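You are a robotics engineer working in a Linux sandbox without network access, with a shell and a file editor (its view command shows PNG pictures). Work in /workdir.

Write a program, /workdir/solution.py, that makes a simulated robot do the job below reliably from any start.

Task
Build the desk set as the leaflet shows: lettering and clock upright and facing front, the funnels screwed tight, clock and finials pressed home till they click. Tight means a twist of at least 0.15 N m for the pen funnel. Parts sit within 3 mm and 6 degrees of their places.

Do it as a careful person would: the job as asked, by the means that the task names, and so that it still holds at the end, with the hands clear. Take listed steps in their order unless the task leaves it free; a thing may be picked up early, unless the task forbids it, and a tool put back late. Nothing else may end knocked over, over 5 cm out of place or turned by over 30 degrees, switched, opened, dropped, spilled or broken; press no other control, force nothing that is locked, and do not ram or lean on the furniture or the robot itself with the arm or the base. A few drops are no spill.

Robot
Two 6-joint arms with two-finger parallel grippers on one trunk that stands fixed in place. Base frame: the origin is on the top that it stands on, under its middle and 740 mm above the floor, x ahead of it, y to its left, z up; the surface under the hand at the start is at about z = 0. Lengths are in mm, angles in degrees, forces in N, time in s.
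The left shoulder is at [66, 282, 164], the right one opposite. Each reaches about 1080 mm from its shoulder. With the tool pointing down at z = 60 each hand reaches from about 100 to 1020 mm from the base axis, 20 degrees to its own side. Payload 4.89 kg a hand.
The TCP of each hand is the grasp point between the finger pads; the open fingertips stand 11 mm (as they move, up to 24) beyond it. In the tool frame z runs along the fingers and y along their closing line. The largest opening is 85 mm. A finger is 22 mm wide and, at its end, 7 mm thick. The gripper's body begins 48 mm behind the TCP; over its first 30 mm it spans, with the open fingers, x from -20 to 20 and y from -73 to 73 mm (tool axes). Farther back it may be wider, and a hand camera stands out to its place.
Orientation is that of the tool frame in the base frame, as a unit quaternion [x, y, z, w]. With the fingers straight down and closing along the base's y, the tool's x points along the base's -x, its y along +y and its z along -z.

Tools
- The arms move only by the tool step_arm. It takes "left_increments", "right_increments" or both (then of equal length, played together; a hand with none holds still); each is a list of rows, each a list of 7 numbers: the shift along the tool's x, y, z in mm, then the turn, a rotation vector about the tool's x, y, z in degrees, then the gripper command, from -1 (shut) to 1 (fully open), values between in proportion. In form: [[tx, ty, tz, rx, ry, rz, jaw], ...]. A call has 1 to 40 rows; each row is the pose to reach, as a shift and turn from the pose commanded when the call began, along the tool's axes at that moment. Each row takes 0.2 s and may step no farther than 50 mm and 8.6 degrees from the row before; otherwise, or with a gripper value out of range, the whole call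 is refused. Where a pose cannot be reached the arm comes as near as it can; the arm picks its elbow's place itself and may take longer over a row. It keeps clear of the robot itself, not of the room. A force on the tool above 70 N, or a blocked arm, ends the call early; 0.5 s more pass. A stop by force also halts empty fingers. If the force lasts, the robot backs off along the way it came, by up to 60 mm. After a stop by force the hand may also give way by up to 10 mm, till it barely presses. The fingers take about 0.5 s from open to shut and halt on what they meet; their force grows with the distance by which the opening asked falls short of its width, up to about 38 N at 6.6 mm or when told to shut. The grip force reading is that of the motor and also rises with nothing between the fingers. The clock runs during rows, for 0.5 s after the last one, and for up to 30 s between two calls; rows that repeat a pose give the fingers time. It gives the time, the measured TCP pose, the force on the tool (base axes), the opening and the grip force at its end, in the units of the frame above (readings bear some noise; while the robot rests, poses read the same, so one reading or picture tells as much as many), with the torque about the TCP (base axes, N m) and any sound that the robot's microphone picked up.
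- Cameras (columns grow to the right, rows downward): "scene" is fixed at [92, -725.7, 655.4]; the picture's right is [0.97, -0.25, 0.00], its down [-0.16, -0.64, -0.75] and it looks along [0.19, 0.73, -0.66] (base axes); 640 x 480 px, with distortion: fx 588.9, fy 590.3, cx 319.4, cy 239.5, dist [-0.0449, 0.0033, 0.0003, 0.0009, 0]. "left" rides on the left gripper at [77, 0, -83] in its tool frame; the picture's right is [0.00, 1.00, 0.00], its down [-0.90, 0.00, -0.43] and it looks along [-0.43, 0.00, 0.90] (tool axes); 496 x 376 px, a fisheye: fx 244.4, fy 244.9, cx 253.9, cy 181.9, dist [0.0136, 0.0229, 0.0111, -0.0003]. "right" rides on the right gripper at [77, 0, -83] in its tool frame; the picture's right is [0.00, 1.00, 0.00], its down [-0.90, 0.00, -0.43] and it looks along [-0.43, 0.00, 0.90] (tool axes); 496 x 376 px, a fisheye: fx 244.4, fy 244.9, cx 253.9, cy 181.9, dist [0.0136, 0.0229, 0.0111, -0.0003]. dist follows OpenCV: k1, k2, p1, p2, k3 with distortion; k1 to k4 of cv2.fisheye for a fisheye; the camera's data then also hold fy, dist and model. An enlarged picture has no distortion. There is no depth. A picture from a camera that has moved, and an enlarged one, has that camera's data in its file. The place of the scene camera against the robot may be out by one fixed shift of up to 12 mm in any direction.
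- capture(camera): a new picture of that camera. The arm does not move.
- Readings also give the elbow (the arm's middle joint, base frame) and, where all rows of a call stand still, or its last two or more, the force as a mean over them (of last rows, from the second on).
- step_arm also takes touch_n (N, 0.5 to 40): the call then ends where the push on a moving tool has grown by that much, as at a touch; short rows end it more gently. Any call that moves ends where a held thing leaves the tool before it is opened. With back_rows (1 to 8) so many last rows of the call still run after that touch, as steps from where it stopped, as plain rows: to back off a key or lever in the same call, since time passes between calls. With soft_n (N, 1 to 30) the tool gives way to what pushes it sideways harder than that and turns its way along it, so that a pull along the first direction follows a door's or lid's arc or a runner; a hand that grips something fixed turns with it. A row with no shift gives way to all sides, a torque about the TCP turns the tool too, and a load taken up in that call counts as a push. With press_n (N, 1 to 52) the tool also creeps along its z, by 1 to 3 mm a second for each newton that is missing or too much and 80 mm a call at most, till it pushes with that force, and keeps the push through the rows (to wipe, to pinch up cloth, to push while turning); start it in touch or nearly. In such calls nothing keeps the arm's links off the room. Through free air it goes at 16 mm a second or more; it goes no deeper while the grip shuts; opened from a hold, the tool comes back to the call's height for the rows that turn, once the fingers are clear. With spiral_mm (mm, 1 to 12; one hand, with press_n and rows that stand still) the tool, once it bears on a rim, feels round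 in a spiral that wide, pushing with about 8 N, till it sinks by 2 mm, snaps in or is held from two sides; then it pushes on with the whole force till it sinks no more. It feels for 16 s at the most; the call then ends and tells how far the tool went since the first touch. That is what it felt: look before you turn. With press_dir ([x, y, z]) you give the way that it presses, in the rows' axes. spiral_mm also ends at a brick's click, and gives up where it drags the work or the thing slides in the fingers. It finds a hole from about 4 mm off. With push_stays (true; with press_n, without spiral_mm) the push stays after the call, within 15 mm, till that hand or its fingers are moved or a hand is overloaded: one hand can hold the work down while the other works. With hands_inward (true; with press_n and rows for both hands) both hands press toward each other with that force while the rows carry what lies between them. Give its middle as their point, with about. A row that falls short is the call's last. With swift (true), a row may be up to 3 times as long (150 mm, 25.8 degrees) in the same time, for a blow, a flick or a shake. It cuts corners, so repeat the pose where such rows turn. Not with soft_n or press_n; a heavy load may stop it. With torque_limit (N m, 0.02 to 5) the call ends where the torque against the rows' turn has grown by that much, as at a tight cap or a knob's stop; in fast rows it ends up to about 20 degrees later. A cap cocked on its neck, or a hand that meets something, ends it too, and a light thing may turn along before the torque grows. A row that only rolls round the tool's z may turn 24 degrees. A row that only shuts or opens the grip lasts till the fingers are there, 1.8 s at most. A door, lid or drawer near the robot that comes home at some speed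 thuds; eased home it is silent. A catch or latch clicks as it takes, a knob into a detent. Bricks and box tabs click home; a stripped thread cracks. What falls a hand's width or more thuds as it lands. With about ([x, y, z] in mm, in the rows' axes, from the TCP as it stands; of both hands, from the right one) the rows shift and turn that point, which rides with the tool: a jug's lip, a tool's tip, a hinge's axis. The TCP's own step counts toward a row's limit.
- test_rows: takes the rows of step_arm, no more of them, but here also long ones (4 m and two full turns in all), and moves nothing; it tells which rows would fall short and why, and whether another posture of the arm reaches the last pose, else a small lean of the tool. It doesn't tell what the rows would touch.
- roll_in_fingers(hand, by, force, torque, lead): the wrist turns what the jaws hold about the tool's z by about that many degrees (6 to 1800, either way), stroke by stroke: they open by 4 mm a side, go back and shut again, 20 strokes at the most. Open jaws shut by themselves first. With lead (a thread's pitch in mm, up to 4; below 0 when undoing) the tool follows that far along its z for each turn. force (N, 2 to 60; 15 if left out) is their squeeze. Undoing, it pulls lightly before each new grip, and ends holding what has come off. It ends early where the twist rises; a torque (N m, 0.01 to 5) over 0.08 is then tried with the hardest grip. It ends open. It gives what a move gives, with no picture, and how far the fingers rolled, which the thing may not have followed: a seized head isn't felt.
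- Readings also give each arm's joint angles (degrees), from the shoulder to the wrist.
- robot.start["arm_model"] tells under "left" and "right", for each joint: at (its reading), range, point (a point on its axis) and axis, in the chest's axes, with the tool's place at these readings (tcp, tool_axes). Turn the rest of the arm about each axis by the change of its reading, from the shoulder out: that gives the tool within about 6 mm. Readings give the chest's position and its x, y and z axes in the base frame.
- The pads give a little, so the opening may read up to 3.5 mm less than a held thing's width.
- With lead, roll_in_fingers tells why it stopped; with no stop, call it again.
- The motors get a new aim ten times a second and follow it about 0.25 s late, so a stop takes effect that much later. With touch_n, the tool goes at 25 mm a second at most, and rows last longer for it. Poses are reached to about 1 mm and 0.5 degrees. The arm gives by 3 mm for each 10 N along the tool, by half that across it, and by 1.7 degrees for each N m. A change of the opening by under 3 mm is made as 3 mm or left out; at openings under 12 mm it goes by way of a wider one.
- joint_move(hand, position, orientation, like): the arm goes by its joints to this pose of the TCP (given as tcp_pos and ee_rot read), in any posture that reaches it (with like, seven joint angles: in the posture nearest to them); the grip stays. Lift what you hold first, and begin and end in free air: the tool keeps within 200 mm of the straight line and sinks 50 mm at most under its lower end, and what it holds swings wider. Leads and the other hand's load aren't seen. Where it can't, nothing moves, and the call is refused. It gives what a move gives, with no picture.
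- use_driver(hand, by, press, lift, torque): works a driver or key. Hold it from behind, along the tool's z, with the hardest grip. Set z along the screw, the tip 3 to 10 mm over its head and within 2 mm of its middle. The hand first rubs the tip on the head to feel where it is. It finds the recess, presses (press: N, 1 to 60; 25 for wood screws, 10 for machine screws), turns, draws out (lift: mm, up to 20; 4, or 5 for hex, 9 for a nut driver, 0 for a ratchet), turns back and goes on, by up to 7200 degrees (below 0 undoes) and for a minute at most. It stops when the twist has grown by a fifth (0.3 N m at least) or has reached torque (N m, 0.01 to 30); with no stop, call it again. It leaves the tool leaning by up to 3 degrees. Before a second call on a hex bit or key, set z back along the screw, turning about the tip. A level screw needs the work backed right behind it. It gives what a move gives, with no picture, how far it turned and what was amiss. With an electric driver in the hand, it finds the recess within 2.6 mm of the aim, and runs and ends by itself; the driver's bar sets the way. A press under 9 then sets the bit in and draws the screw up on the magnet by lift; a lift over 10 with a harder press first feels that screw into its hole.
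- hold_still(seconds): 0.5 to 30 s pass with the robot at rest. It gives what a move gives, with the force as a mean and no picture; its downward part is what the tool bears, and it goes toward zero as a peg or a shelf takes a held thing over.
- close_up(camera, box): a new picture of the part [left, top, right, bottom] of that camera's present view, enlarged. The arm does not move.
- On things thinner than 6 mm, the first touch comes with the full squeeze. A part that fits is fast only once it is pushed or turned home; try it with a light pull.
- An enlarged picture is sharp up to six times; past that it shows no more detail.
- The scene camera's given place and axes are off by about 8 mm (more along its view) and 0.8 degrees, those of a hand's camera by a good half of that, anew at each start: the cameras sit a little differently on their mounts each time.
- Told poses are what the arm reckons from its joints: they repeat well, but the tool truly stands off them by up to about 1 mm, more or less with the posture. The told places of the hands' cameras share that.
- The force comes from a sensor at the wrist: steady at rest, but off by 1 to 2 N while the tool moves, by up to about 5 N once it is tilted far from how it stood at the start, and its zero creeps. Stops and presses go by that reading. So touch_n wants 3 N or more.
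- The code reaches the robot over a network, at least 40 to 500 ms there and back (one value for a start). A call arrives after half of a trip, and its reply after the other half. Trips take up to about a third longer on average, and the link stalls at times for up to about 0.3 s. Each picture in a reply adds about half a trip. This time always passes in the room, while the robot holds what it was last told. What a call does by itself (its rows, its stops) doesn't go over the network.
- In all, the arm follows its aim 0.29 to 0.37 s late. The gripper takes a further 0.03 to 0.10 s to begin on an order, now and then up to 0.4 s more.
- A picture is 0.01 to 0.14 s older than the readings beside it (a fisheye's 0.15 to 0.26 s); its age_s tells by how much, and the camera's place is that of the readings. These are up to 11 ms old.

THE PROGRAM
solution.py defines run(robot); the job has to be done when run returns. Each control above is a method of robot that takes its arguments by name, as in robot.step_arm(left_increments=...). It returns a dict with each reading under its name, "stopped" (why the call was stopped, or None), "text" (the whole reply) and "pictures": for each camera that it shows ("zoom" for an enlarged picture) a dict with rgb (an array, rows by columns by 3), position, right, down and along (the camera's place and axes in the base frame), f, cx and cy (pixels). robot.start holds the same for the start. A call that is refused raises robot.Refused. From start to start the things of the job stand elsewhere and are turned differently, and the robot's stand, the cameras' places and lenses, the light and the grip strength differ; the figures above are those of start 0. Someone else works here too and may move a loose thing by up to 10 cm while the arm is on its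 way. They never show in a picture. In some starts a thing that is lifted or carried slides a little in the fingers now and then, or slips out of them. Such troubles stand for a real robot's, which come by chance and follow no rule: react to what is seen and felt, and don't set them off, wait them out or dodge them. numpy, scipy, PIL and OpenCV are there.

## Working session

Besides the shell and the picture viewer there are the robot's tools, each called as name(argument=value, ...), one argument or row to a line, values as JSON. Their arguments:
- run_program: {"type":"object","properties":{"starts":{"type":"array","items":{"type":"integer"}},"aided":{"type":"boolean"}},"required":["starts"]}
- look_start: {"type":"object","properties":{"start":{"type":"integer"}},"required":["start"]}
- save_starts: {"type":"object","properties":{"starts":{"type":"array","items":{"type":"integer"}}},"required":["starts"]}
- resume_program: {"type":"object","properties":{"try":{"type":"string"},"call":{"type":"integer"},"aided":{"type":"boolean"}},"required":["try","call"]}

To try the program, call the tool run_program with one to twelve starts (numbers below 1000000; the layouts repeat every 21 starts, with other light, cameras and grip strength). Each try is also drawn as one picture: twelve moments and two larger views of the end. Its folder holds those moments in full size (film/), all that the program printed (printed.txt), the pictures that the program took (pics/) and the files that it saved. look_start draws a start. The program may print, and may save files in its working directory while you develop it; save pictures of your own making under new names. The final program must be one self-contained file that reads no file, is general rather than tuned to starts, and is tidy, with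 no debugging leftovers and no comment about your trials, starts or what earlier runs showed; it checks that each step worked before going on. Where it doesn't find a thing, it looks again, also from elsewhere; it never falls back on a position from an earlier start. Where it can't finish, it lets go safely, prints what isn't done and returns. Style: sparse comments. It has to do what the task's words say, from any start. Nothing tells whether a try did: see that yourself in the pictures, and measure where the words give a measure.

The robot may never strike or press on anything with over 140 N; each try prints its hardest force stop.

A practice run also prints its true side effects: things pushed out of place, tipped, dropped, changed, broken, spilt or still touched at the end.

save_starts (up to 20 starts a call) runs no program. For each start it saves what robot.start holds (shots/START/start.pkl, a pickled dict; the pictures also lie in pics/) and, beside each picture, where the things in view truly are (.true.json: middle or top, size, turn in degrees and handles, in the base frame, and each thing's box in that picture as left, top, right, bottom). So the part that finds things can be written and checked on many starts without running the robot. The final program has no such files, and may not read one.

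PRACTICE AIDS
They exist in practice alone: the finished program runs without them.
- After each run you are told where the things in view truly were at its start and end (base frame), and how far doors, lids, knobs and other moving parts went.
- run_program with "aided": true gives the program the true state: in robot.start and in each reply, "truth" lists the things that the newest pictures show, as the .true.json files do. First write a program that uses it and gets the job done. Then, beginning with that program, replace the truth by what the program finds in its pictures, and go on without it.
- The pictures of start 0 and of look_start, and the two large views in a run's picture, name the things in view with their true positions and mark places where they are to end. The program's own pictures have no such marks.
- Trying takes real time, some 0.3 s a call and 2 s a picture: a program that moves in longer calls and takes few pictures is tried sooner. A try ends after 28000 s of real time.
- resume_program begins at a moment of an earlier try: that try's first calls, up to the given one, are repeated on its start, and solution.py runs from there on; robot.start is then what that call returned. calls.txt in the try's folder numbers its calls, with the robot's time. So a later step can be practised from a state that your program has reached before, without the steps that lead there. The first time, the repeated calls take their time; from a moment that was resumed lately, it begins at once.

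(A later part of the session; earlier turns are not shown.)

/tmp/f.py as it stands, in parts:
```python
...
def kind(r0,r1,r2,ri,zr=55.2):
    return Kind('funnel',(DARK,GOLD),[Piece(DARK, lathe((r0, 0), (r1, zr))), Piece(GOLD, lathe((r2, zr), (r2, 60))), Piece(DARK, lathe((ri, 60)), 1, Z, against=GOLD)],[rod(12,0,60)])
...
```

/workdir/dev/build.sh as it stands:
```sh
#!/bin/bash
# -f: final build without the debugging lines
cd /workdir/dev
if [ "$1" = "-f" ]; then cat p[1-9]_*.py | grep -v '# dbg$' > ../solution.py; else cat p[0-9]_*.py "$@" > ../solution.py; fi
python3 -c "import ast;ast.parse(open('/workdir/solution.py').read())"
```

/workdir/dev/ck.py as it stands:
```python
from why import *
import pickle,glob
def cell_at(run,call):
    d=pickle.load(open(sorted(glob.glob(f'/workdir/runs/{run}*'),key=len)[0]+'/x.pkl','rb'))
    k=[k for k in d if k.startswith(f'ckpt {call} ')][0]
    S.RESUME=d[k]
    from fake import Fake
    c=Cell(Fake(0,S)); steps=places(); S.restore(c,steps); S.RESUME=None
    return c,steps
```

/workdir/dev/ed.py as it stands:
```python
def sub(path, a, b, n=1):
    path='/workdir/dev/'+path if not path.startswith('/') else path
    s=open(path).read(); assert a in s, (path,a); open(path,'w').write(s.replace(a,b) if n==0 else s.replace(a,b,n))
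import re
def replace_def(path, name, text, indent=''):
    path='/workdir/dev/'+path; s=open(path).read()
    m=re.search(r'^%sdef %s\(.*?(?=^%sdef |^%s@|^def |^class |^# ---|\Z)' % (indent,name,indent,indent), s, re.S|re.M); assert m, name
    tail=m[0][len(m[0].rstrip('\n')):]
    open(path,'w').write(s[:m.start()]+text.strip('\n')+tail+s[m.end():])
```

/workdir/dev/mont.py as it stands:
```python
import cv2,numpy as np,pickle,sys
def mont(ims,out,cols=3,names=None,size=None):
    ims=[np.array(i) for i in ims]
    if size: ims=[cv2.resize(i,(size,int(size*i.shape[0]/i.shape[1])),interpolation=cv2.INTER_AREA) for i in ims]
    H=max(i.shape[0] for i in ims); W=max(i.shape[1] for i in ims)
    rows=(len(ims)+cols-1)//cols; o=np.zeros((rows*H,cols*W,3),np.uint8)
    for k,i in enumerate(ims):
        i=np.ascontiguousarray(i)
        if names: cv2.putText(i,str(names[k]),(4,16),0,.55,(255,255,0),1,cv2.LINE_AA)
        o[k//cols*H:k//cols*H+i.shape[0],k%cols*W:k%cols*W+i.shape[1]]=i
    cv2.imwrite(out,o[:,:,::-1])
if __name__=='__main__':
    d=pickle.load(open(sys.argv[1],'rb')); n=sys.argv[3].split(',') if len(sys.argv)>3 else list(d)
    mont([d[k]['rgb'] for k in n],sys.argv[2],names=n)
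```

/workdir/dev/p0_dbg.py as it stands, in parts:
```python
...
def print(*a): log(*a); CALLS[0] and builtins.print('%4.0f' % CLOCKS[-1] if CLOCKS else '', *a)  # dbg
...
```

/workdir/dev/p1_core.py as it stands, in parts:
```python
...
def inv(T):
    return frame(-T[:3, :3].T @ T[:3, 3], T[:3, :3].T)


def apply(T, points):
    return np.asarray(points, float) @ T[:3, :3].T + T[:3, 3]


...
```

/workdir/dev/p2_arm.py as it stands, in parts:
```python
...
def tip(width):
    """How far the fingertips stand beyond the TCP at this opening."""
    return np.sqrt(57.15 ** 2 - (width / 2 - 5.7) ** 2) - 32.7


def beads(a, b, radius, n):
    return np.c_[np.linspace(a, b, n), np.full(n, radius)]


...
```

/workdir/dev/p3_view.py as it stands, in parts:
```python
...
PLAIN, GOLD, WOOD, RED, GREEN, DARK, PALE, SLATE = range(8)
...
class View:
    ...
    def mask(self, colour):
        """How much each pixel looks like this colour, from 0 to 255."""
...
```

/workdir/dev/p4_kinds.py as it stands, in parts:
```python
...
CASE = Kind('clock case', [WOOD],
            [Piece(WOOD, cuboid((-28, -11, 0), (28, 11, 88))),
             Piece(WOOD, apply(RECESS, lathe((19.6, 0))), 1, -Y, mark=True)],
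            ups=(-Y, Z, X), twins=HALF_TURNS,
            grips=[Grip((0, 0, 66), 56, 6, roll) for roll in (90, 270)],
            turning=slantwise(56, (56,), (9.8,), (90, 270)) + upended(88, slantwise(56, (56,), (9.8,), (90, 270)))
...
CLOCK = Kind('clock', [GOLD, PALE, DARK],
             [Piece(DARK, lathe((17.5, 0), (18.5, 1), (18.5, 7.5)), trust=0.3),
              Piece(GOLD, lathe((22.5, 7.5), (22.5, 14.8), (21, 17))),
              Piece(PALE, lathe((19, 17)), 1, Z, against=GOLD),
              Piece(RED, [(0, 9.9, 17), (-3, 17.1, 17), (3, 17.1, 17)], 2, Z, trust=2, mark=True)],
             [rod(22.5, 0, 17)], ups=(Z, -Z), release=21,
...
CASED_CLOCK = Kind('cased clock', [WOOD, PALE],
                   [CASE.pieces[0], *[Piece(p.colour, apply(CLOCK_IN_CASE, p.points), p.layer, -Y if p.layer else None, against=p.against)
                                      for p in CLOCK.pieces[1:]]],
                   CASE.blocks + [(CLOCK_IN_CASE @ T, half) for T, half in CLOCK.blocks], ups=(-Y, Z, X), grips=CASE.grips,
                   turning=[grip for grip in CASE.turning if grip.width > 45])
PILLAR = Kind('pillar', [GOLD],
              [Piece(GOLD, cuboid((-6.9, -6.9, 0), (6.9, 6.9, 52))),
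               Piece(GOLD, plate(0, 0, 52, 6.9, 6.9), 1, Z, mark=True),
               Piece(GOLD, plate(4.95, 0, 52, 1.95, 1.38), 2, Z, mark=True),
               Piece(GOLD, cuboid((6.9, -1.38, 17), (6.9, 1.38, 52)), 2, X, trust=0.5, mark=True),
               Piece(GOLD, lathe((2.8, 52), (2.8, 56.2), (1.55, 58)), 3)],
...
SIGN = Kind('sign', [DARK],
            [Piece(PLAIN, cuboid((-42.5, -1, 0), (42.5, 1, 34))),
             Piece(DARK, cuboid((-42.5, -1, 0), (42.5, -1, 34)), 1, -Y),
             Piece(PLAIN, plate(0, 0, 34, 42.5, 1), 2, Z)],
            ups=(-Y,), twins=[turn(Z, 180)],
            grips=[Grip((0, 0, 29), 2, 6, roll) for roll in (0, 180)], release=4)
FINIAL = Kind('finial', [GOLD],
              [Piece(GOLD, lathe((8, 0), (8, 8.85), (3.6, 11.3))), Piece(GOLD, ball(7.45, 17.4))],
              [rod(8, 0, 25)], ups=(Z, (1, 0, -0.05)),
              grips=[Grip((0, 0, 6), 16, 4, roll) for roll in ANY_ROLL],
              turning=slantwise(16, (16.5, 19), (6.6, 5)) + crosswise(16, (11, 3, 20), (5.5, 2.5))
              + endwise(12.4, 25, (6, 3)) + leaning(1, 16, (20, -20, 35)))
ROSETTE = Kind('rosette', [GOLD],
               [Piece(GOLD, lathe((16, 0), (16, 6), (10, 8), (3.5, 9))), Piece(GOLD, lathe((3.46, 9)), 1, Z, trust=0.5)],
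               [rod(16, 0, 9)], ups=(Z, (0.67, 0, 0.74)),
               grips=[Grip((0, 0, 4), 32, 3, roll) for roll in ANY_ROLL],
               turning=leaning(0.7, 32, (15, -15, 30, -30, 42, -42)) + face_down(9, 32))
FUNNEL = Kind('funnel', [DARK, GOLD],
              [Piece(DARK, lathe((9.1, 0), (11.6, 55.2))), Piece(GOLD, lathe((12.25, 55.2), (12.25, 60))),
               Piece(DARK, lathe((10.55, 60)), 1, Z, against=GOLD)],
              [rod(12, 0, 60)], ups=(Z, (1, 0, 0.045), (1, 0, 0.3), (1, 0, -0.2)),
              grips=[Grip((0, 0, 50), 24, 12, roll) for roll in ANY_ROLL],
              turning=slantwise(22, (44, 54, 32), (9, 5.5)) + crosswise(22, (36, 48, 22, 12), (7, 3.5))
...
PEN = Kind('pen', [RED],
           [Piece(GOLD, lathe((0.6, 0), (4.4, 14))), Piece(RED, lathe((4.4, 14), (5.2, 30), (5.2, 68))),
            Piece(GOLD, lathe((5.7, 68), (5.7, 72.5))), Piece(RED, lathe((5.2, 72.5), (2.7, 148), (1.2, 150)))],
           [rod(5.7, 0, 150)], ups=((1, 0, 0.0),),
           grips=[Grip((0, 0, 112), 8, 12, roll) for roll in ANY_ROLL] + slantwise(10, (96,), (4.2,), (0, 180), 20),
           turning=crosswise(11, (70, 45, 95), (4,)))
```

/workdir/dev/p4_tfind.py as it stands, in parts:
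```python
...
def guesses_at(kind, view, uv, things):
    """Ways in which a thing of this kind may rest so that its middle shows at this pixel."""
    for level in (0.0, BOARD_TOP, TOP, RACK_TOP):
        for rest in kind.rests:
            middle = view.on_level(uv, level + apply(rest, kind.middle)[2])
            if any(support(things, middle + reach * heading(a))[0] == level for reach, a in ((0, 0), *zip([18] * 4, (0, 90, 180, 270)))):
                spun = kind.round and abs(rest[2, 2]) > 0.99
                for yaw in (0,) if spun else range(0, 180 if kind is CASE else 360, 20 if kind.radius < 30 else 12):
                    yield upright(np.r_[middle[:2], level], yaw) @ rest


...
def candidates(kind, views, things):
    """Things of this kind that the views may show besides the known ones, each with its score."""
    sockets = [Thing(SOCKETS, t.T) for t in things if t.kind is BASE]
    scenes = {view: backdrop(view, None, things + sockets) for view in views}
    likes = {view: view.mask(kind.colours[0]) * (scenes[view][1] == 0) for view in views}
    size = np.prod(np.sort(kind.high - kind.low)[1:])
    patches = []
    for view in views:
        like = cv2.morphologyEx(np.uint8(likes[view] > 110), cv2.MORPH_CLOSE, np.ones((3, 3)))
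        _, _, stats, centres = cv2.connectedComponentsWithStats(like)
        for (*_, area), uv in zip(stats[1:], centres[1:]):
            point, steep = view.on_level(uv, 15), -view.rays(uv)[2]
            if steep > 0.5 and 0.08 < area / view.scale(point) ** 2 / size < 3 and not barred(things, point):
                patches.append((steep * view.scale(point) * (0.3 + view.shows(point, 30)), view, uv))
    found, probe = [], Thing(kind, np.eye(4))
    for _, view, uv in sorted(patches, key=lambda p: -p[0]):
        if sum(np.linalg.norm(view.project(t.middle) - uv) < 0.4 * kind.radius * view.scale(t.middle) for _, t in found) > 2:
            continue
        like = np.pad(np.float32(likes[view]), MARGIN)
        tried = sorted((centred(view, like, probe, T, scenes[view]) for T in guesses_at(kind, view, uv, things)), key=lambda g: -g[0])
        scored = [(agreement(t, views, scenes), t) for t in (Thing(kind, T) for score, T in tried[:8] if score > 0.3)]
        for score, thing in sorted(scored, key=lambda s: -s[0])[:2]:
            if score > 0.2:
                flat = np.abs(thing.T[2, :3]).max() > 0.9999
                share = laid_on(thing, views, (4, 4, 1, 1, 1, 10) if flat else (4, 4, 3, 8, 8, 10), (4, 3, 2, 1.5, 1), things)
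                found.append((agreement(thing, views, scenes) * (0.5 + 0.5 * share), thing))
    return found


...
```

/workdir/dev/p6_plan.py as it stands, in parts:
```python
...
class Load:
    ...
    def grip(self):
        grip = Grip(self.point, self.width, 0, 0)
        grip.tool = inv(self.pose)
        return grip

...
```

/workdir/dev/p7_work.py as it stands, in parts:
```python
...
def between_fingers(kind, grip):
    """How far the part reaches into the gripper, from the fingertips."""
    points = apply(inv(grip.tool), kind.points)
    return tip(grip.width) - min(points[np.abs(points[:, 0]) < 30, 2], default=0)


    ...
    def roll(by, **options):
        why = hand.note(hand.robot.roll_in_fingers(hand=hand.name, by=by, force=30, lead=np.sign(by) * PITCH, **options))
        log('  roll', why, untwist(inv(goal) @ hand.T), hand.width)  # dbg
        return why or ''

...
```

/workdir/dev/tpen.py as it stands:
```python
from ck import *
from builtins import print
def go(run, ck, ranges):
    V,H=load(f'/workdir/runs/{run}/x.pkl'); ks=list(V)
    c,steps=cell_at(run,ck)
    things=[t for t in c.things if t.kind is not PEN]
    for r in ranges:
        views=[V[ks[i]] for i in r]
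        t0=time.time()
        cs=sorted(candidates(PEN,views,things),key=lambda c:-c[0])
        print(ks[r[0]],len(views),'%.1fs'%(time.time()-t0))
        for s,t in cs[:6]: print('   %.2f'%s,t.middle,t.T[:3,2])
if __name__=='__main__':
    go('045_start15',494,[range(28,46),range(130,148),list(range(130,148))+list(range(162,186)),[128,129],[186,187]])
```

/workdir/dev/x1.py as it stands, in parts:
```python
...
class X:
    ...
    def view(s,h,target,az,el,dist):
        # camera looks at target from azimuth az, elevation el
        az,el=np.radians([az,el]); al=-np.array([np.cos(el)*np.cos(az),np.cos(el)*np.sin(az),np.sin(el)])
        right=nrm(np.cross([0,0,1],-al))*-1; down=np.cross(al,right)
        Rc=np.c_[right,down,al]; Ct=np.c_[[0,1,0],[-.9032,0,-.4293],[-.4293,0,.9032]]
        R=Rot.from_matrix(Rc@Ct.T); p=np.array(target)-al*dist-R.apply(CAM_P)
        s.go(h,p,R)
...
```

```bash
cd /workdir && cat > /tmp/t1.py <<'EOF'
from load import *
from builtins import print
for k in (CASE,CLOCK,CASED_CLOCK,PILLAR,SIGN,FINIAL,ROSETTE,FUNNEL,PEN):
    gs=k.grips+k.turning
    a=np.array([between_fingers(k,g) for g in gs])
    def dense(g, lim):
        P=np.vstack([np.linspace(p.points,p.middle*[0,0,1]*0+np.roll(p.points,len(p.points)//2,0),9).reshape(-1,3) for p in k.pieces]) if 0 else np.vstack([k.points,k.beads[:,:3]])
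        P=apply(inv(g.tool),P); return tip(g.width)-min(P[np.abs(P[:,0])<lim,2],default=0)
    b=np.array([dense(g,30) for g in gs]); c=np.array([dense(g,13) for g in gs])
    print(k.name,len(gs),'now %.1f..%.1f'%(a.min(),a.max()),'dense30 %.1f..%.1f'%(b.min(),b.max()),'dense13 %.1f..%.1f'%(c.min(),c.max()),'worst deficit %.1f'%(c-a).max(), (c-a>3).sum())
EOF
./py /tmp/t1.py
```

```text
clock case 80 now -4.0..58.5 dense30 16.0..58.5 dense13 16.0..58.5 worst deficit 20.0 12
clock 179 now 13.0..24.3 dense30 13.0..32.1 dense13 10.4..31.3 worst deficit 7.5 12
cased clock 70 now -4.0..43.7 dense30 16.0..50.7 dense13 16.0..41.2 worst deficit 20.0 16
pillar 120 now 6.7..36.0 dense30 11.9..36.0 dense13 9.9..26.0 worst deficit 6.2 8
sign 2 now 24.3..24.3 dense30 9.0..9.0 dense13 9.0..9.0 worst deficit -15.3 0
finial 514 now 9.0..24.5 dense30 9.1..24.5 dense13 9.1..24.5 worst deficit 1.9 0
rosette 198 now 8.0..17.9 dense30 8.0..20.1 dense13 8.0..17.9 worst deficit 0.0 0
funnel 670 now 7.9..37.1 dense30 13.8..45.7 dense13 13.8..35.1 worst deficit 19.5 96
pen 178 now -13.6..50.0 dense30 9.7..50.0 dense13 4.8..50.0 worst deficit 28.1 30
```

```bash
cd /workdir && cat > /tmp/e.py <<'EOF'
from ed import *
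sub('p7_work.py','''    points = apply(inv(grip.tool), kind.points)
    return tip(grip.width) - min(points[np.abs(points[:, 0]) < 30, 2], default=0)''','''    points = apply(inv(grip.tool), np.vstack([kind.points, kind.beads[:, :3]]))
    return tip(grip.width) - min(points[np.abs(points[:, 0]) < 13, 2], default=0)''')
sub('p4_tfind.py','''20 if kind.radius < 30 else 12):''','''20 if kind.radius < 30 else 5 if kind is PEN else 12):''')
sub('p4_tfind.py','''        like = cv2.morphologyEx(np.uint8(likes[view] > 110), cv2.MORPH_CLOSE, np.ones((3, 3)))''',
'''        like = cv2.morphologyEx(np.uint8(likes[view] > 110), cv2.MORPH_CLOSE, np.ones((3, 3)))
        if kind is PEN:
            like |= (view.mask(GOLD) > 40) & cv2.dilate(like, np.ones((21, 21)))''')
EOF
./py /tmp/e.py; dev/build.sh; ./py dev/tpen.py
```

```text
028 survey 18 4.5s
   0.70 [376.93 178.71   5.17] [0.87 0.49 0.  ]
   0.70 [376.97 178.73   5.15] [0.87 0.49 0.  ]
   0.69 [383.28 399.45   5.38] [0.87 0.49 0.01]
   0.69 [383.27 399.44   5.39] [0.87 0.49 0.01]
   0.48 [386.07 183.84   5.18] [ 0.87  0.49 -0.01]
   0.45 [368.45 173.53   5.48] [-0.87 -0.5   0.02]
130 survey 18 4.0s
   0.71 [377.31 178.47   5.19] [0.87 0.49 0.  ]
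   0.70 [377.4  178.51   5.16] [0.87 0.49 0.  ]
   0.69 [383.6  399.24   5.32] [0.87 0.49 0.01]
   0.68 [383.61 399.23   5.36] [0.87 0.49 0.01]
   0.47 [387.04 184.01   5.55] [ 0.87  0.49 -0.01]
   0.45 [368.82 173.34   5.21] [-0.87 -0.5   0.02]
130 survey 42 5.7s
   0.74 [377.16 178.45   5.64] [0.87 0.49 0.01]
   0.74 [377.17 178.45   5.62] [0.87 0.49 0.01]
   0.71 [383.12 399.19   5.72] [0.87 0.49 0.  ]
   0.71 [383.13 399.19   5.72] [0.87 0.49 0.  ]
   0.46 [390.39 185.97   5.3 ] [ 0.87  0.49 -0.01]
   0.43 [368.84 173.43   5.74] [-0.87 -0.5   0.02]
128 pen 2 1.2s
   0.77 [381.81 397.79   7.54] [0.87 0.49 0.01]
   0.77 [381.82 397.79   7.54] [0.87 0.49 0.01]
   0.40 [373.88 393.23   5.7 ] [-0.86 -0.5   0.05]
   0.40 [373.74 393.24   5.72] [-0.86 -0.5   0.05]
186 pen 2 1.1s
   0.77 [381.92 397.62   6.82] [0.87 0.49 0.  ]
   0.76 [381.82 397.55   6.95] [ 0.87  0.49 -0.  ]
   0.37 [373.8  393.04   5.87] [-0.87 -0.49  0.02]
   0.37 [373.78 393.06   5.74] [-0.87 -0.49  0.03]
```

```bash
cd /workdir
dev/build.sh && cp solution.py /tmp/sol_046.py
```

```text
(no output)
```

run_program(
  starts=[21,22,23,25,26,29,31,32,34,35,38,51],
)

```text
start 21: the program ran to its end; ended at 1404 s after 558 calls; force stops 0; side effects: none; picture: runs/046_start21/film.png
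truly, at the start (base frame, mm): marble base middle [215.0, 11.0, 20.0], turned 1.0 degrees; brass rosette middle [448.0, -266.0, 5.0], turned -15.0 degrees; desk pen middle [431.0, 262.0, 81.0], turned -81.0 degrees; slotted pillar middle [283.0, 240.0, 51.0], turned -81.0 degrees; brass rosette middle [289.0, -327.0, 5.0], turned 51.0 degrees; desk pen middle [441.0, 208.0, 81.0], turned -81.0 degrees; slotted pillar middle [291.0, 185.0, 51.0], turned -171.0 degrees; engraved sign middle [361.0, 224.0, 41.0], turned -81.0 degrees; clock case middle [413.0, -100.0, 11.0], turned 152.0 degrees; pen funnel middle [252.0, -132.0, 23.0], turned 67.0 degrees; ball finial middle [143.0, -198.0, 25.0], turned -65.0 degrees; pen funnel middle [293.0, -189.0, 42.0], turned -65.0 degrees; ball finial middle [167.0, -248.0, 25.0], turned -65.0 degrees; clock insert middle [382.0, 77.0, 9.0], turned 121.0 degrees; desk set leaflet middle [599.0, -136.0, 133.0], turned -90.0 degrees; desk set rack middle [361.0, 224.0, 18.0], turned -81.0 degrees
truly, at the end (base frame, mm): marble base middle [214.0, 11.0, 20.0], turned 0.0 degrees; brass rosette middle [125.0, 30.0, 27.0], turned -25.0 degrees; desk pen middle [300.0, 29.0, 122.0], turned -121.0 degrees; slotted pillar middle [260.0, -23.0, 39.0], turned -180.0 degrees; brass rosette middle [301.0, 30.0, 27.0], turned 70.0 degrees; desk pen middle [127.0, 27.0, 122.0], turned -134.0 degrees; slotted pillar middle [168.0, -23.0, 39.0], turned 1.0 degrees; engraved sign middle [214.0, -22.0, 43.0], turned 0.0 degrees; clock case middle [213.0, 38.0, 56.0], turned 0.0 degrees; pen funnel middle [302.0, 30.0, 61.0], turned -151.0 degrees; ball finial middle [168.0, -23.0, 75.0], turned -57.0 degrees; pen funnel middle [126.0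, 29.0, 61.0], turned -99.0 degrees; ball finial middle [260.0, -23.0, 75.0], turned -40.0 degrees; clock insert middle [213.0, 26.0, 72.0], turned 0.0 degrees; pen barrel middle [279.0, -469.0, 49.0], turned -90.0 degrees; pen barrel middle [319.0, -469.0, 49.0], turned -90.0 degrees
 167 Trying again: the clock case slid in the fingers.
 655 Trying again: the rosette did not come with the fingers.
 677 Trying again: the left hand finds no place to look from.
1404 The desk set is built.

start 22: the program ran to its end; ended at 1325 s after 539 calls; force stops 0; side effects: none; picture: runs/046_start22/film.png
truly, at the start (base frame, mm): marble base middle [275.0, -20.0, 20.0], turned -90.0 degrees; brass rosette middle [449.0, -299.0, 5.0], turned 87.0 degrees; desk pen middle [366.0, 233.0, 81.0], turned -100.0 degrees; slotted pillar middle [218.0, 260.0, 51.0], turned -100.0 degrees; brass rosette middle [361.0, -371.0, 5.0], turned -64.0 degrees; desk pen middle [358.0, 179.0, 81.0], turned -100.0 degrees; slotted pillar middle [209.0, 205.0, 51.0], turned 170.0 degrees; engraved sign middle [287.0, 220.0, 41.0], turned -100.0 degrees; clock case middle [424.0, -18.0, 11.0], turned -155.0 degrees; pen funnel middle [361.0, -192.0, 42.0], turned -83.0 degrees; ball finial middle [222.0, -208.0, 25.0], turned -83.0 degrees; pen funnel middle [358.0, -261.0, 23.0], turned -3.0 degrees; ball finial middle [209.0, -261.0, 19.0], turned -100.0 degrees; clock insert middle [115.0, 2.0, 9.0], turned -124.0 degrees; desk set leaflet middle [589.0, -64.0, 133.0], turned -89.0 degrees; pen barrel middle [399.0, -469.0, 49.0], turned -90.0 degrees
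truly, at the end (base frame, mm): marble base middle [274.0, -19.0, 20.0], turned -90.0 degrees; brass rosette middle [293.0, 69.0, 27.0], turned 140.0 degrees; desk pen middle [293.0, -106.0, 122.0], turned -135.0 degrees; slotted pillar middle [240.0, -65.0, 39.0], turned 90.0 degrees; brass rosette middle [292.0, -108.0, 27.0], turned -24.0 degrees; desk pen middle [292.0, 68.0, 122.0], turned -120.0 degrees; slotted pillar middle [240.0, 27.0, 39.0], turned -91.0 degrees; engraved sign middle [241.0, -19.0, 43.0], turned -90.0 degrees; clock case middle [300.0, -19.0, 56.0], turned -91.0 degrees; pen funnel middle [292.0, 69.0, 61.0], turned -63.0 degrees; ball finial middle [240.0, 27.0, 75.0], turned -80.0 degrees; pen funnel middle [292.0, -107.0, 61.0], turned 65.0 degrees; ball finial middle [240.0, -65.0, 75.0], turned -40.0 degrees; clock insert middle [288.0, -19.0, 72.0], turned -91.0 degrees; pen barrel middle [279.0, -469.0, 49.0], turned -90.0 degrees; pen barrel middle [239.0, -469.0, 49.0], turned -90.0 degrees
 220 Trying again: the clock case slid in the fingers.
 237 Trying again: the clock case does not go in.
1015 Trying again: the funnel slid in the fingers.
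1325 The desk set is built.

start 23: the program ran to its end; ended at 1403 s after 504 calls; force stops 0; side effects: none; picture: runs/046_start23/film.png
truly, at the start (base frame, mm): marble base middle [195.0, -114.0, 20.0], turned -172.0 degrees; brass rosette middle [185.0, -295.0, 5.0], turned 91.0 degrees; desk pen middle [320.0, 114.0, 81.0], turned -101.0 degrees; slotted pillar middle [172.0, 143.0, 51.0], turned -101.0 degrees; brass rosette middle [474.0, -328.0, 5.0], turned 110.0 degrees; desk pen middle [312.0, 60.0, 81.0], turned -101.0 degrees; slotted pillar middle [162.0, 88.0, 51.0], turned 169.0 degrees; engraved sign middle [241.0, 102.0, 41.0], turned -101.0 degrees; clock case middle [406.0, -58.0, 11.0], turned -40.0 degrees; pen funnel middle [399.0, -233.0, 42.0], turned -83.0 degrees; ball finial middle [250.0, -232.0, 20.0], turned 22.0 degrees; pen funnel middle [405.0, -289.0, 42.0], turned -83.0 degrees; ball finial middle [266.0, -305.0, 25.0], turned -83.0 degrees; clock insert middle [401.0, 88.0, 9.0], turned -78.0 degrees; pen refill middle [400.0, -572.0, 55.0], turned -90.0 degrees; pen barrel middle [399.0, -519.0, 49.0], turned -90.0 degrees
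truly, at the end (base frame, mm): marble base middle [194.0, -114.0, 20.0], turned -173.0 degrees; brass rosette middle [110.0, -143.0, 27.0], turned 91.0 degrees; desk pen middle [109.0, -143.0, 122.0], turned -143.0 degrees; slotted pillar middle [145.0, -86.0, 39.0], turned 8.0 degrees; brass rosette middle [284.0, -120.0, 27.0], turned 152.0 degrees; desk pen middle [285.0, -121.0, 122.0], turned -113.0 degrees; slotted pillar middle [236.0, -75.0, 39.0], turned -173.0 degrees; engraved sign middle [190.0, -80.0, 43.0], turned -173.0 degrees; clock case middle [197.0, -140.0, 56.0], turned -173.0 degrees; pen funnel middle [284.0, -121.0, 61.0], turned -79.0 degrees; ball finial middle [145.0, -86.0, 75.0], turned -143.0 degrees; pen funnel middle [110.0, -143.0, 61.0], turned -130.0 degrees; ball finial middle [236.0, -75.0, 75.0], turned -72.0 degrees; clock insert middle [196.0, -128.0, 72.0], turned -173.0 degrees; pen barrel middle [279.0, -519.0, 49.0], turned -90.0 degrees; pen barrel middle [319.0, -519.0, 49.0], turned -90.0 degrees
 206 Trying again: the clock case slid in the fingers.
 635 Trying again: the finial has moved.
1402 The desk set is built.

start 25: the program ran to its end; ended at 1283 s after 466 calls; force stops 0; side effects: none; picture: runs/046_start25/film.png
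truly, at the start (base frame, mm): marble base middle [243.0, -14.0, 20.0], turned -128.0 degrees; desk pen middle [371.0, 260.0, 81.0], turned -80.0 degrees; brass rosette middle [477.0, -343.0, 5.0], turned 139.0 degrees; desk pen middle [382.0, 207.0, 81.0], turned -80.0 degrees; slotted pillar middle [232.0, 181.0, 51.0], turned -170.0 degrees; engraved sign middle [301.0, 222.0, 41.0], turned -80.0 degrees; clock case middle [431.0, -72.0, 11.0], turned 176.0 degrees; pen funnel middle [377.0, -189.0, 42.0], turned -88.0 degrees; ball finial middle [237.0, -195.0, 25.0], turned -88.0 degrees; pen funnel middle [361.0, -234.0, 23.0], turned 49.0 degrees; ball finial middle [239.0, -251.0, 25.0], turned -88.0 degrees; clock insert middle [447.0, 35.0, 9.0], turned -77.0 degrees; desk set leaflet middle [596.0, -32.0, 133.0], turned -90.0 degrees; pen barrel middle [399.0, -469.0, 49.0], turned -90.0 degrees; desk set rack middle [301.0, 222.0, 18.0], turned -80.0 degrees; pen refill middle [400.0, -522.0, 55.0], turned -90.0 degrees
truly, at the end (base frame, mm): marble base middle [243.0, -15.0, 20.0], turned -128.0 degrees; brass rosette middle [203.0, -95.0, 27.0], turned 34.0 degrees; desk pen middle [202.0, -95.0, 122.0], turned -128.0 degrees; slotted pillar middle [188.0, -31.0, 39.0], turned 52.0 degrees; brass rosette middle [311.0, 42.0, 27.0], turned -166.0 degrees; desk pen middle [311.0, 42.0, 122.0], turned -114.0 degrees; slotted pillar middle [244.0, 42.0, 39.0], turned -128.0 degrees; engraved sign middle [216.0, 5.0, 43.0], turned -128.0 degrees; clock case middle [263.0, -31.0, 56.0], turned -127.0 degrees; pen funnel middle [311.0, 43.0, 61.0], turned -93.0 degrees; ball finial middle [244.0, 42.0, 75.0], turned -60.0 degrees; pen funnel middle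 [203.0, -96.0, 61.0], turned -163.0 degrees; ball finial middle [188.0, -31.0, 75.0], turned -91.0 degrees; clock insert middle [254.0, -24.0, 72.0], turned -127.0 degrees; pen barrel middle [279.0, -469.0, 49.0], turned -90.0 degrees; pen barrel middle [319.0, -469.0, 49.0], turned -90.0 degrees
1282 The desk set is built.

start 26: the program ran to its end; ended at 1442 s after 557 calls; force stops 0; side effects: none; picture: runs/046_start26/film.png
truly, at the start (base frame, mm): marble base middle [215.0, -80.0, 20.0], turned -91.0 degrees; brass rosette middle [81.0, -107.0, 5.0], turned 173.0 degrees; desk pen middle [345.0, 190.0, 81.0], turned -85.0 degrees; slotted pillar middle [195.0, 180.0, 51.0], turned -85.0 degrees; brass rosette middle [-27.0, -202.0, 5.0], turned 178.0 degrees; desk pen middle [351.0, 136.0, 81.0], turned -85.0 degrees; slotted pillar middle [200.0, 124.0, 51.0], turned -175.0 degrees; engraved sign middle [272.0, 158.0, 41.0], turned -85.0 degrees; clock case middle [362.0, -31.0, 11.0], turned 151.0 degrees; pen funnel middle [304.0, -288.0, 42.0], turned -73.0 degrees; ball finial middle [170.0, -328.0, 25.0], turned -73.0 degrees; pen funnel middle [320.0, -341.0, 42.0], turned -73.0 degrees; ball finial middle [171.0, -383.0, 19.0], turned -172.0 degrees; clock insert middle [182.0, 300.0, 9.0], turned -132.0 degrees; desk set leaflet middle [565.0, -18.0, 133.0], turned -87.0 degrees; pen barrel middle [349.0, -519.0, 49.0], turned -90.0 degrees
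truly, at the end (base frame, mm): marble base middle [214.0, -80.0, 20.0], turned -90.0 degrees; brass rosette middle [233.0, 9.0, 27.0], turned -173.0 degrees; desk pen middle [231.0, -169.0, 122.0], turned -135.0 degrees; slotted pillar middle [180.0, -125.0, 39.0], turned 89.0 degrees; brass rosette middle [231.0, -168.0, 27.0], turned 164.0 degrees; desk pen middle [232.0, 7.0, 122.0], turned -105.0 degrees; slotted pillar middle [181.0, -33.0, 39.0], turned -91.0 degrees; engraved sign middle [180.0, -79.0, 43.0], turned -91.0 degrees; clock case middle [241.0, -79.0, 56.0], turned -91.0 degrees; pen funnel middle [233.0, 8.0, 61.0], turned -89.0 degrees; ball finial middle [181.0, -33.0, 75.0], turned -67.0 degrees; pen funnel middle [231.0, -168.0, 61.0], turned -110.0 degrees; ball finial middle [180.0, -125.0, 75.0], turned 137.0 degrees; clock insert middle [229.0, -79.0, 72.0], turned -91.0 degrees; pen barrel middle [269.0, -519.0, 49.0], turned -90.0 degrees; pen barrel middle [309.0, -519.0, 49.0], turned -90.0 degrees
 586 Trying again: the left arm can't take the finial that way.
 694 Trying again: the left arm can't take the finial that way.
1442 The desk set is built.

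start 29: the program ran to its end; ended at 1194 s after 525 calls; force stops 0; side effects: none; picture: runs/046_start29/film.png
truly, at the start (base frame, mm): marble base middle [193.0, -59.0, 20.0], turned 86.0 degrees; brass rosette middle [381.0, -363.0, 14.0], turned -98.0 degrees; desk pen middle [388.0, 242.0, 81.0], turned -70.0 degrees; slotted pillar middle [247.0, 192.0, 51.0], turned -70.0 degrees; brass rosette middle [166.0, -310.0, 5.0], turned 95.0 degrees; desk pen middle [409.0, 192.0, 81.0], turned -70.0 degrees; slotted pillar middle [266.0, 139.0, 51.0], turned -160.0 degrees; engraved sign middle [327.0, 191.0, 41.0], turned -70.0 degrees; clock case middle [340.0, -104.0, 11.0], turned 19.0 degrees; pen funnel middle [423.0, -264.0, 42.0], turned -78.0 degrees; ball finial middle [287.0, -294.0, 25.0], turned -78.0 degrees; pen funnel middle [435.0, -319.0, 42.0], turned -78.0 degrees; ball finial middle [286.0, -364.0, 19.0], turned -155.0 degrees; clock insert middle [438.0, 31.0, 9.0], turned 10.0 degrees; desk set leaflet middle [604.0, -127.0, 133.0], turned -94.0 degrees; pen barrel middle [399.0, -519.0, 49.0], turned -90.0 degrees
truly, at the end (base frame, mm): marble base middle [191.0, -59.0, 20.0], turned 86.0 degrees; brass rosette middle [178.0, 30.0, 27.0], turned -158.0 degrees; desk pen middle [179.0, 28.0, 122.0], turned -110.0 degrees; slotted pillar middle [228.0, -16.0, 39.0], turned -94.0 degrees; brass rosette middle [167.0, -146.0, 27.0], turned 90.0 degrees; desk pen middle [166.0, -147.0, 122.0], turned -123.0 degrees; slotted pillar middle [222.0, -108.0, 39.0], turned 86.0 degrees; engraved sign middle [225.0, -62.0, 43.0], turned 86.0 degrees; clock case middle [165.0, -57.0, 56.0], turned 86.0 degrees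; pen funnel middle [167.0, -146.0, 61.0], turned -121.0 degrees; ball finial middle [222.0, -108.0, 75.0], turned -75.0 degrees; pen funnel middle [179.0, 30.0, 61.0], turned -44.0 degrees; ball finial middle [228.0, -16.0, 75.0], turned 93.0 degrees; clock insert middle [177.0, -58.0, 72.0], turned 86.0 degrees; pen barrel middle [279.0, -519.0, 49.0], turned -90.0 degrees; pen barrel middle [319.0, -519.0, 49.0], turned -90.0 degrees
1194 The desk set is built.

start 31: the program ran to its end; ended at 1378 s after 581 calls; force stops 0; side effects: none; picture: runs/046_start31/film.png
truly, at the start (base frame, mm): marble base middle [217.0, -58.0, 20.0], turned -98.0 degrees; brass rosette middle [328.0, -125.0, 5.0], turned -180.0 degrees; desk pen middle [403.0, 231.0, 81.0], turned -74.0 degrees; slotted pillar middle [258.0, 193.0, 51.0], turned -74.0 degrees; brass rosette middle [478.0, -356.0, 5.0], turned 166.0 degrees; desk pen middle [419.0, 180.0, 81.0], turned -74.0 degrees; slotted pillar middle [273.0, 139.0, 51.0], turned -164.0 degrees; engraved sign middle [338.0, 186.0, 41.0], turned -74.0 degrees; clock case middle [411.0, -191.0, 11.0], turned 80.0 degrees; pen funnel middle [362.0, -288.0, 42.0], turned -77.0 degrees; pen funnel middle [375.0, -342.0, 42.0], turned -77.0 degrees; ball finial middle [239.0, -375.0, 25.0], turned -77.0 degrees; clock insert middle [370.0, 16.0, 9.0], turned 96.0 degrees; desk set leaflet middle [616.0, -30.0, 133.0], turned -87.0 degrees; pen refill middle [400.0, -572.0, 55.0], turned -90.0 degrees; pen barrel middle [399.0, -519.0, 49.0], turned -90.0 degrees
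truly, at the end (base frame, mm): marble base middle [216.0, -58.0, 20.0], turned -98.0 degrees; brass rosette middle [246.0, 27.0, 27.0], turned -158.0 degrees; desk pen middle [221.0, -149.0, 122.0], turned -128.0 degrees; slotted pillar middle [176.0, -99.0, 39.0], turned 82.0 degrees; brass rosette middle [221.0, -148.0, 27.0], turned 155.0 degrees; desk pen middle [245.0, 27.0, 122.0], turned -113.0 degrees; slotted pillar middle [189.0, -8.0, 39.0], turned -98.0 degrees; engraved sign middle [182.0, -54.0, 43.0], turned -98.0 degrees; clock case middle [242.0, -62.0, 56.0], turned -98.0 degrees; pen funnel middle [246.0, 27.0, 61.0], turned -58.0 degrees; ball finial middle [176.0, -99.0, 75.0], turned 24.0 degrees; pen funnel middle [221.0, -148.0, 61.0], turned -64.0 degrees; ball finial middle [189.0, -8.0, 75.0], turned -49.0 degrees; clock insert middle [230.0, -61.0, 72.0], turned -98.0 degrees; pen barrel middle [279.0, -519.0, 49.0], turned -90.0 degrees; pen barrel middle [319.0, -519.0, 49.0], turned -90.0 degrees
 340 Trying again: the clock does not go in.
 375 Trying again: the clock does not go in.
 412 Trying again: the clock is not where it was.
1378 The desk set is built.

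start 32: the program ran to its end; ended at 1105 s after 476 calls; force stops 0; side effects: none; picture: runs/046_start32/film.png
truly, at the start (base frame, mm): marble base middle [179.0, -93.0, 20.0], turned -92.0 degrees; brass rosette middle [350.0, -393.0, 5.0], turned 143.0 degrees; desk pen middle [325.0, 189.0, 81.0], turned -92.0 degrees; slotted pillar middle [175.0, 196.0, 51.0], turned -92.0 degrees; brass rosette middle [413.0, -82.0, 5.0], turned 108.0 degrees; desk pen middle [325.0, 135.0, 81.0], turned -92.0 degrees; slotted pillar middle [173.0, 140.0, 51.0], turned 178.0 degrees; engraved sign middle [249.0, 165.0, 41.0], turned -92.0 degrees; clock case middle [315.0, -102.0, 11.0], turned -27.0 degrees; pen funnel middle [447.0, -248.0, 23.0], turned -80.0 degrees; ball finial middle [294.0, -259.0, 25.0], turned -91.0 degrees; pen funnel middle [433.0, -318.0, 42.0], turned -91.0 degrees; ball finial middle [293.0, -315.0, 25.0], turned -91.0 degrees; clock insert middle [398.0, 17.0, 9.0], turned 108.0 degrees; desk set leaflet middle [561.0, 55.0, 133.0], turned -91.0 degrees; pen barrel middle [399.0, -519.0, 49.0], turned -90.0 degrees
truly, at the end (base frame, mm): marble base middle [179.0, -93.0, 20.0], turned -92.0 degrees; brass rosette middle [194.0, -182.0, 27.0], turned 142.0 degrees; desk pen middle [192.0, -182.0, 122.0], turned -138.0 degrees; slotted pillar middle [143.0, -138.0, 39.0], turned 88.0 degrees; brass rosette middle [200.0, -6.0, 27.0], turned 136.0 degrees; desk pen middle [200.0, -8.0, 122.0], turned -123.0 degrees; slotted pillar middle [146.0, -46.0, 39.0], turned -92.0 degrees; engraved sign middle [145.0, -92.0, 43.0], turned -92.0 degrees; clock case middle [205.0, -94.0, 56.0], turned -93.0 degrees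; pen funnel middle [194.0, -182.0, 61.0], turned 30.0 degrees; ball finial middle [146.0, -46.0, 75.0], turned -99.0 degrees; pen funnel middle [200.0, -6.0, 61.0], turned -53.0 degrees; ball finial middle [143.0, -138.0, 75.0], turned -96.0 degrees; clock insert middle [193.0, -93.0, 72.0], turned -93.0 degrees; pen barrel middle [279.0, -519.0, 49.0], turned -90.0 degrees; pen barrel middle [319.0, -519.0, 49.0], turned -90.0 degrees
1105 The desk set is built.

start 34: the program ran to its end; ended at 1542 s after 672 calls; force stops 0; side effects: none; picture: runs/046_start34/film.png
truly, at the start (base frame, mm): marble base middle [260.0, -30.0, 20.0], turned -83.0 degrees; brass rosette middle [255.0, -340.0, 5.0], turned 123.0 degrees; desk pen middle [399.0, 255.0, 81.0], turned -82.0 degrees; slotted pillar middle [250.0, 236.0, 51.0], turned -82.0 degrees; brass rosette middle [358.0, -353.0, 5.0], turned -122.0 degrees; desk pen middle [408.0, 202.0, 81.0], turned -82.0 degrees; slotted pillar middle [258.0, 180.0, 51.0], turned -172.0 degrees; engraved sign middle [328.0, 219.0, 41.0], turned -82.0 degrees; clock case middle [403.0, 30.0, 11.0], turned -21.0 degrees; pen funnel middle [418.0, -213.0, 19.0], turned -46.0 degrees; ball finial middle [234.0, -205.0, 25.0], turned -90.0 degrees; pen funnel middle [390.0, -256.0, 23.0], turned 155.0 degrees; ball finial middle [247.0, -241.0, 19.0], turned -111.0 degrees; clock insert middle [81.0, 121.0, 9.0], turned -32.0 degrees; desk set leaflet middle [625.0, -49.0, 133.0], turned -89.0 degrees; desk set rack middle [328.0, 219.0, 18.0], turned -82.0 degrees
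truly, at the end (base frame, mm): marble base middle [260.0, -30.0, 20.0], turned -83.0 degrees; brass rosette middle [268.0, 59.0, 27.0], turned 148.0 degrees; desk pen middle [290.0, -118.0, 122.0], turned -128.0 degrees; slotted pillar middle [232.0, -80.0, 39.0], turned 97.0 degrees; brass rosette middle [289.0, -116.0, 27.0], turned -115.0 degrees; desk pen middle [268.0, 57.0, 122.0], turned -113.0 degrees; slotted pillar middle [221.0, 12.0, 39.0], turned -83.0 degrees; engraved sign middle [226.0, -34.0, 43.0], turned -83.0 degrees; clock case middle [286.0, -28.0, 56.0], turned -83.0 degrees; pen funnel middle [268.0, 59.0, 61.0], turned 123.0 degrees; ball finial middle [221.0, 12.0, 75.0], turned -75.0 degrees; pen funnel middle [288.0, -116.0, 61.0], turned -57.0 degrees; ball finial middle [232.0, -80.0, 75.0], turned -17.0 degrees; clock insert middle [274.0, -29.0, 72.0], turned -83.0 degrees; pen barrel middle [279.0, -469.0, 49.0], turned -90.0 degrees; pen barrel middle [319.0, -469.0, 49.0], turned -90.0 degrees
 747 Trying again: the rosette is not where it was.
 929 Trying again: a finger met something at the funnel.
 952 Trying again: a finger met something at the funnel.
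1181 Trying again: no funnel is to be seen.
1542 The desk set is built.

start 35: the program crashed; ended at 334 s after 174 calls; force stops 0; side effects: desk pillar is still touched; picture: runs/046_start35/film.png
truly, at the start (base frame, mm): marble base middle [158.0, -128.0, 20.0], turned -81.0 degrees; brass rosette middle [331.0, -313.0, 14.0], turned -39.0 degrees; desk pen middle [321.0, 144.0, 81.0], turned -79.0 degrees; slotted pillar middle [173.0, 117.0, 51.0], turned -79.0 degrees; brass rosette middle [156.0, -301.0, 5.0], turned 77.0 degrees; desk pen middle [333.0, 91.0, 81.0], turned -79.0 degrees; slotted pillar middle [184.0, 62.0, 51.0], turned -169.0 degrees; engraved sign middle [253.0, 104.0, 41.0], turned -79.0 degrees; clock case middle [320.0, -221.0, 11.0], turned 68.0 degrees; pen funnel middle [419.0, -349.0, 23.0], turned -113.0 degrees; ball finial middle [283.0, -350.0, 25.0], turned -83.0 degrees; pen funnel middle [428.0, -389.0, 42.0], turned -83.0 degrees; ball finial middle [297.0, -387.0, 19.0], turned -110.0 degrees; clock insert middle [358.0, -76.0, 9.0], turned -35.0 degrees; desk set leaflet middle [614.0, -51.0, 133.0], turned -92.0 degrees; pen barrel middle [319.0, -569.0, 49.0], turned -90.0 degrees
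truly, at the end (base frame, mm): marble base middle [158.0, -128.0, 20.0], turned -81.0 degrees; brass rosette middle [331.0, -313.0, 14.0], turned -39.0 degrees; desk pen middle [321.0, 144.0, 81.0], turned -79.0 degrees; slotted pillar middle [173.0, 117.0, 51.0], turned -79.0 degrees; brass rosette middle [156.0, -301.0, 5.0], turned 77.0 degrees; desk pen middle [333.0, 91.0, 81.0], turned -79.0 degrees; slotted pillar middle [118.0, -95.0, 52.0], turned -80.0 degrees; engraved sign middle [253.0, 104.0, 41.0], turned -79.0 degrees; clock case middle [184.0, -124.0, 56.0], turned -82.0 degrees; pen funnel middle [419.0, -349.0, 23.0], turned -113.0 degrees; ball finial middle [283.0, -350.0, 25.0], turned -83.0 degrees; pen funnel middle [428.0, -389.0, 42.0], turned -83.0 degrees; ball finial middle [297.0, -387.0, 19.0], turned -110.0 degrees; clock insert middle [172.0, -125.0, 72.0], turned -82.0 degrees; desk set rack middle [253.0, 104.0, 18.0], turned -79.0 degrees; trim board middle [355.0, -369.0, 11.0], turned -83.0 degrees
 326 Trying again: the pillar slid in the fingers.
Traceback (most recent call last):
  File "solution.py", line 2532, in run
    try: _run(robot)  # dbg
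         ~~~~^^^^^^^
  File "solution.py", line 2519, in run
    done = build(cell, steps)
  File "solution.py", line 2500, in build
    (carry if cell.loose(place.kind) else find_seated)(cell, place)
    ~~~~~~~~~~~~~~~~~~~~~~~~~~~~~~~~~~~~~~~~~~~~~~~~~~^^^^^^^^^^^^^
  File "solution.py", line 2458, in carry
    fit_part(cell, move, thing, place)
    ~~~~~~~~^^^^^^^^^^^^^^^^^^^^^^^^^^
  File "solution.py", line 2380, in fit_part
    {FINIAL: press_finial, FUNNEL: screw_funnel}.get(kind, slide_in)(hand, place, goal, way)
    ~~~~~~~~~~~~~~~~~~~~~~~~~~~~~~~~~~~~~~~~~~~~~~~~~~~~~~~~~~~~~~~~^^^^^^^^^^^^^^^^^^^^^^^^
  File "solution.py", line 2106, in slide_in
    why = push(hand, way, tare + 9, int(7 + left / 3), soft_n=1)
  File "solution.py", line 2098, in push
    return hand.play([hand.T] * rows, press_n=float(max(newtons, 1)), press_dir=(way @ hand.T[:3, :3]).tolist(), **options)
           ~~~~~~~~~^^^^^^^^^^^^^^^^^^^^^^^^^^^^^^^^^^^^^^^^^^^^^^^^^^^^^^^^^^^^^^^^^^^^^^^^^^^^^^^^^^^^^^^^^^^^^^^^^^^^^^^
  File "solution.py", line 367, in play
    why = self.note(self.robot.step_arm(**self.rows(poses[:n], self.asked), **options))
                    ~~~~~~~~~~~~~~~~~~~^^^^^^^^^^^^^^^^^^^^^^^^^^^^^^^^^^^^^^^^^^^^^^^
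  File "solution.py", line 22, in call
    r = getattr(self.robot, name)(**kw); CALLS[0] += 1  # dbg
Refused: 76.4 is not a number from 1 to 52

start 38: the program ran to its end; ended at 1530 s after 615 calls; force stops 0; side effects: none; picture: runs/046_start38/film.png
truly, at the start (base frame, mm): marble base middle [275.0, -120.0, 20.0], turned -90.0 degrees; brass rosette middle [149.0, -41.0, 5.0], turned -52.0 degrees; desk pen middle [402.0, 136.0, 81.0], turned -105.0 degrees; slotted pillar middle [258.0, 176.0, 51.0], turned -105.0 degrees; brass rosette middle [405.0, -99.0, 5.0], turned 163.0 degrees; desk pen middle [390.0, 83.0, 81.0], turned -105.0 degrees; slotted pillar middle [244.0, 122.0, 51.0], turned 165.0 degrees; engraved sign middle [323.0, 130.0, 41.0], turned -105.0 degrees; clock case middle [413.0, -207.0, 11.0], turned -178.0 degrees; pen funnel middle [438.0, -307.0, 42.0], turned -86.0 degrees; ball finial middle [286.0, -315.0, 20.0], turned 40.0 degrees; pen funnel middle [442.0, -363.0, 42.0], turned -86.0 degrees; ball finial middle [292.0, -388.0, 19.0], turned -99.0 degrees; clock insert middle [123.0, 38.0, 9.0], turned 114.0 degrees; desk set leaflet middle [611.0, -98.0, 133.0], turned -86.0 degrees; pen barrel middle [399.0, -569.0, 49.0], turned -90.0 degrees
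truly, at the end (base frame, mm): marble base middle [274.0, -120.0, 20.0], turned -90.0 degrees; brass rosette middle [292.0, -33.0, 27.0], turned -69.0 degrees; desk pen middle [290.0, -207.0, 122.0], turned -135.0 degrees; slotted pillar middle [240.0, -166.0, 39.0], turned 90.0 degrees; brass rosette middle [291.0, -208.0, 27.0], turned 153.0 degrees; desk pen middle [294.0, -34.0, 122.0], turned -119.0 degrees; slotted pillar middle [240.0, -74.0, 39.0], turned -91.0 degrees; engraved sign middle [240.0, -121.0, 43.0], turned -90.0 degrees; clock case middle [300.0, -121.0, 56.0], turned -90.0 degrees; pen funnel middle [292.0, -32.0, 61.0], turned -66.0 degrees; ball finial middle [240.0, -74.0, 75.0], turned 109.0 degrees; pen funnel middle [292.0, -208.0, 61.0], turned -99.0 degrees; ball finial middle [240.0, -166.0, 75.0], turned -22.0 degrees; clock insert middle [289.0, -121.0, 72.0], turned -90.0 degrees; trim board middle [370.0, -340.0, 11.0], turned -86.0 degrees; pen barrel middle [279.0, -569.0, 49.0], turned -90.0 degrees
 362 Trying again: the clock is not where it was.
1530 The desk set is built.

start 51: the program ran to its end; ended at 1250 s after 514 calls; force stops 0; side effects: none; picture: runs/046_start51/film.png
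truly, at the start (base frame, mm): marble base middle [293.0, 10.0, 20.0], turned -86.0 degrees; brass rosette middle [406.0, -114.0, 5.0], turned -29.0 degrees; desk pen middle [340.0, 287.0, 81.0], turned -76.0 degrees; slotted pillar middle [194.0, 252.0, 51.0], turned -76.0 degrees; brass rosette middle [128.0, -51.0, 5.0], turned 174.0 degrees; desk pen middle [355.0, 235.0, 81.0], turned -76.0 degrees; slotted pillar middle [208.0, 198.0, 51.0], turned -166.0 degrees; engraved sign middle [274.0, 243.0, 41.0], turned -76.0 degrees; clock case middle [154.0, 40.0, 11.0], turned 15.0 degrees; pen funnel middle [346.0, -196.0, 42.0], turned -103.0 degrees; ball finial middle [210.0, -164.0, 25.0], turned -103.0 degrees; pen funnel middle [318.0, -260.0, 23.0], turned -59.0 degrees; ball finial middle [197.0, -219.0, 25.0], turned -103.0 degrees; clock insert middle [420.0, -29.0, 9.0], turned 105.0 degrees; pen barrel middle [399.0, -419.0, 49.0], turned -90.0 degrees; desk set leaflet middle [595.0, 43.0, 133.0], turned -83.0 degrees
truly, at the end (base frame, mm): marble base middle [292.0, 10.0, 20.0], turned -86.0 degrees; brass rosette middle [316.0, -77.0, 27.0], turned -25.0 degrees; desk pen middle [315.0, -79.0, 122.0], turned -116.0 degrees; slotted pillar middle [261.0, -38.0, 39.0], turned 94.0 degrees; brass rosette middle [305.0, 98.0, 27.0], turned 153.0 degrees; desk pen middle [307.0, 98.0, 122.0], turned -102.0 degrees; slotted pillar middle [256.0, 53.0, 39.0], turned -86.0 degrees; engraved sign middle [259.0, 7.0, 43.0], turned -87.0 degrees; clock case middle [319.0, 11.0, 56.0], turned -86.0 degrees; pen funnel middle [305.0, 99.0, 61.0], turned -93.0 degrees; ball finial middle [261.0, -38.0, 75.0], turned -112.0 degrees; pen funnel middle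 [316.0, -77.0, 61.0], turned 109.0 degrees; ball finial middle [256.0, 53.0, 75.0], turned -79.0 degrees; clock insert middle [307.0, 10.0, 72.0], turned -86.0 degrees; pen barrel middle [279.0, -419.0, 49.0], turned -90.0 degrees; pen barrel middle [319.0, -419.0, 49.0], turned -90.0 degrees
 607 Trying again: the finial did not come with the fingers.
 723 Trying again: the rosette did not come with the fingers.
 960 Trying again: the funnel slid in the fingers.
1250 The desk set is built.
```

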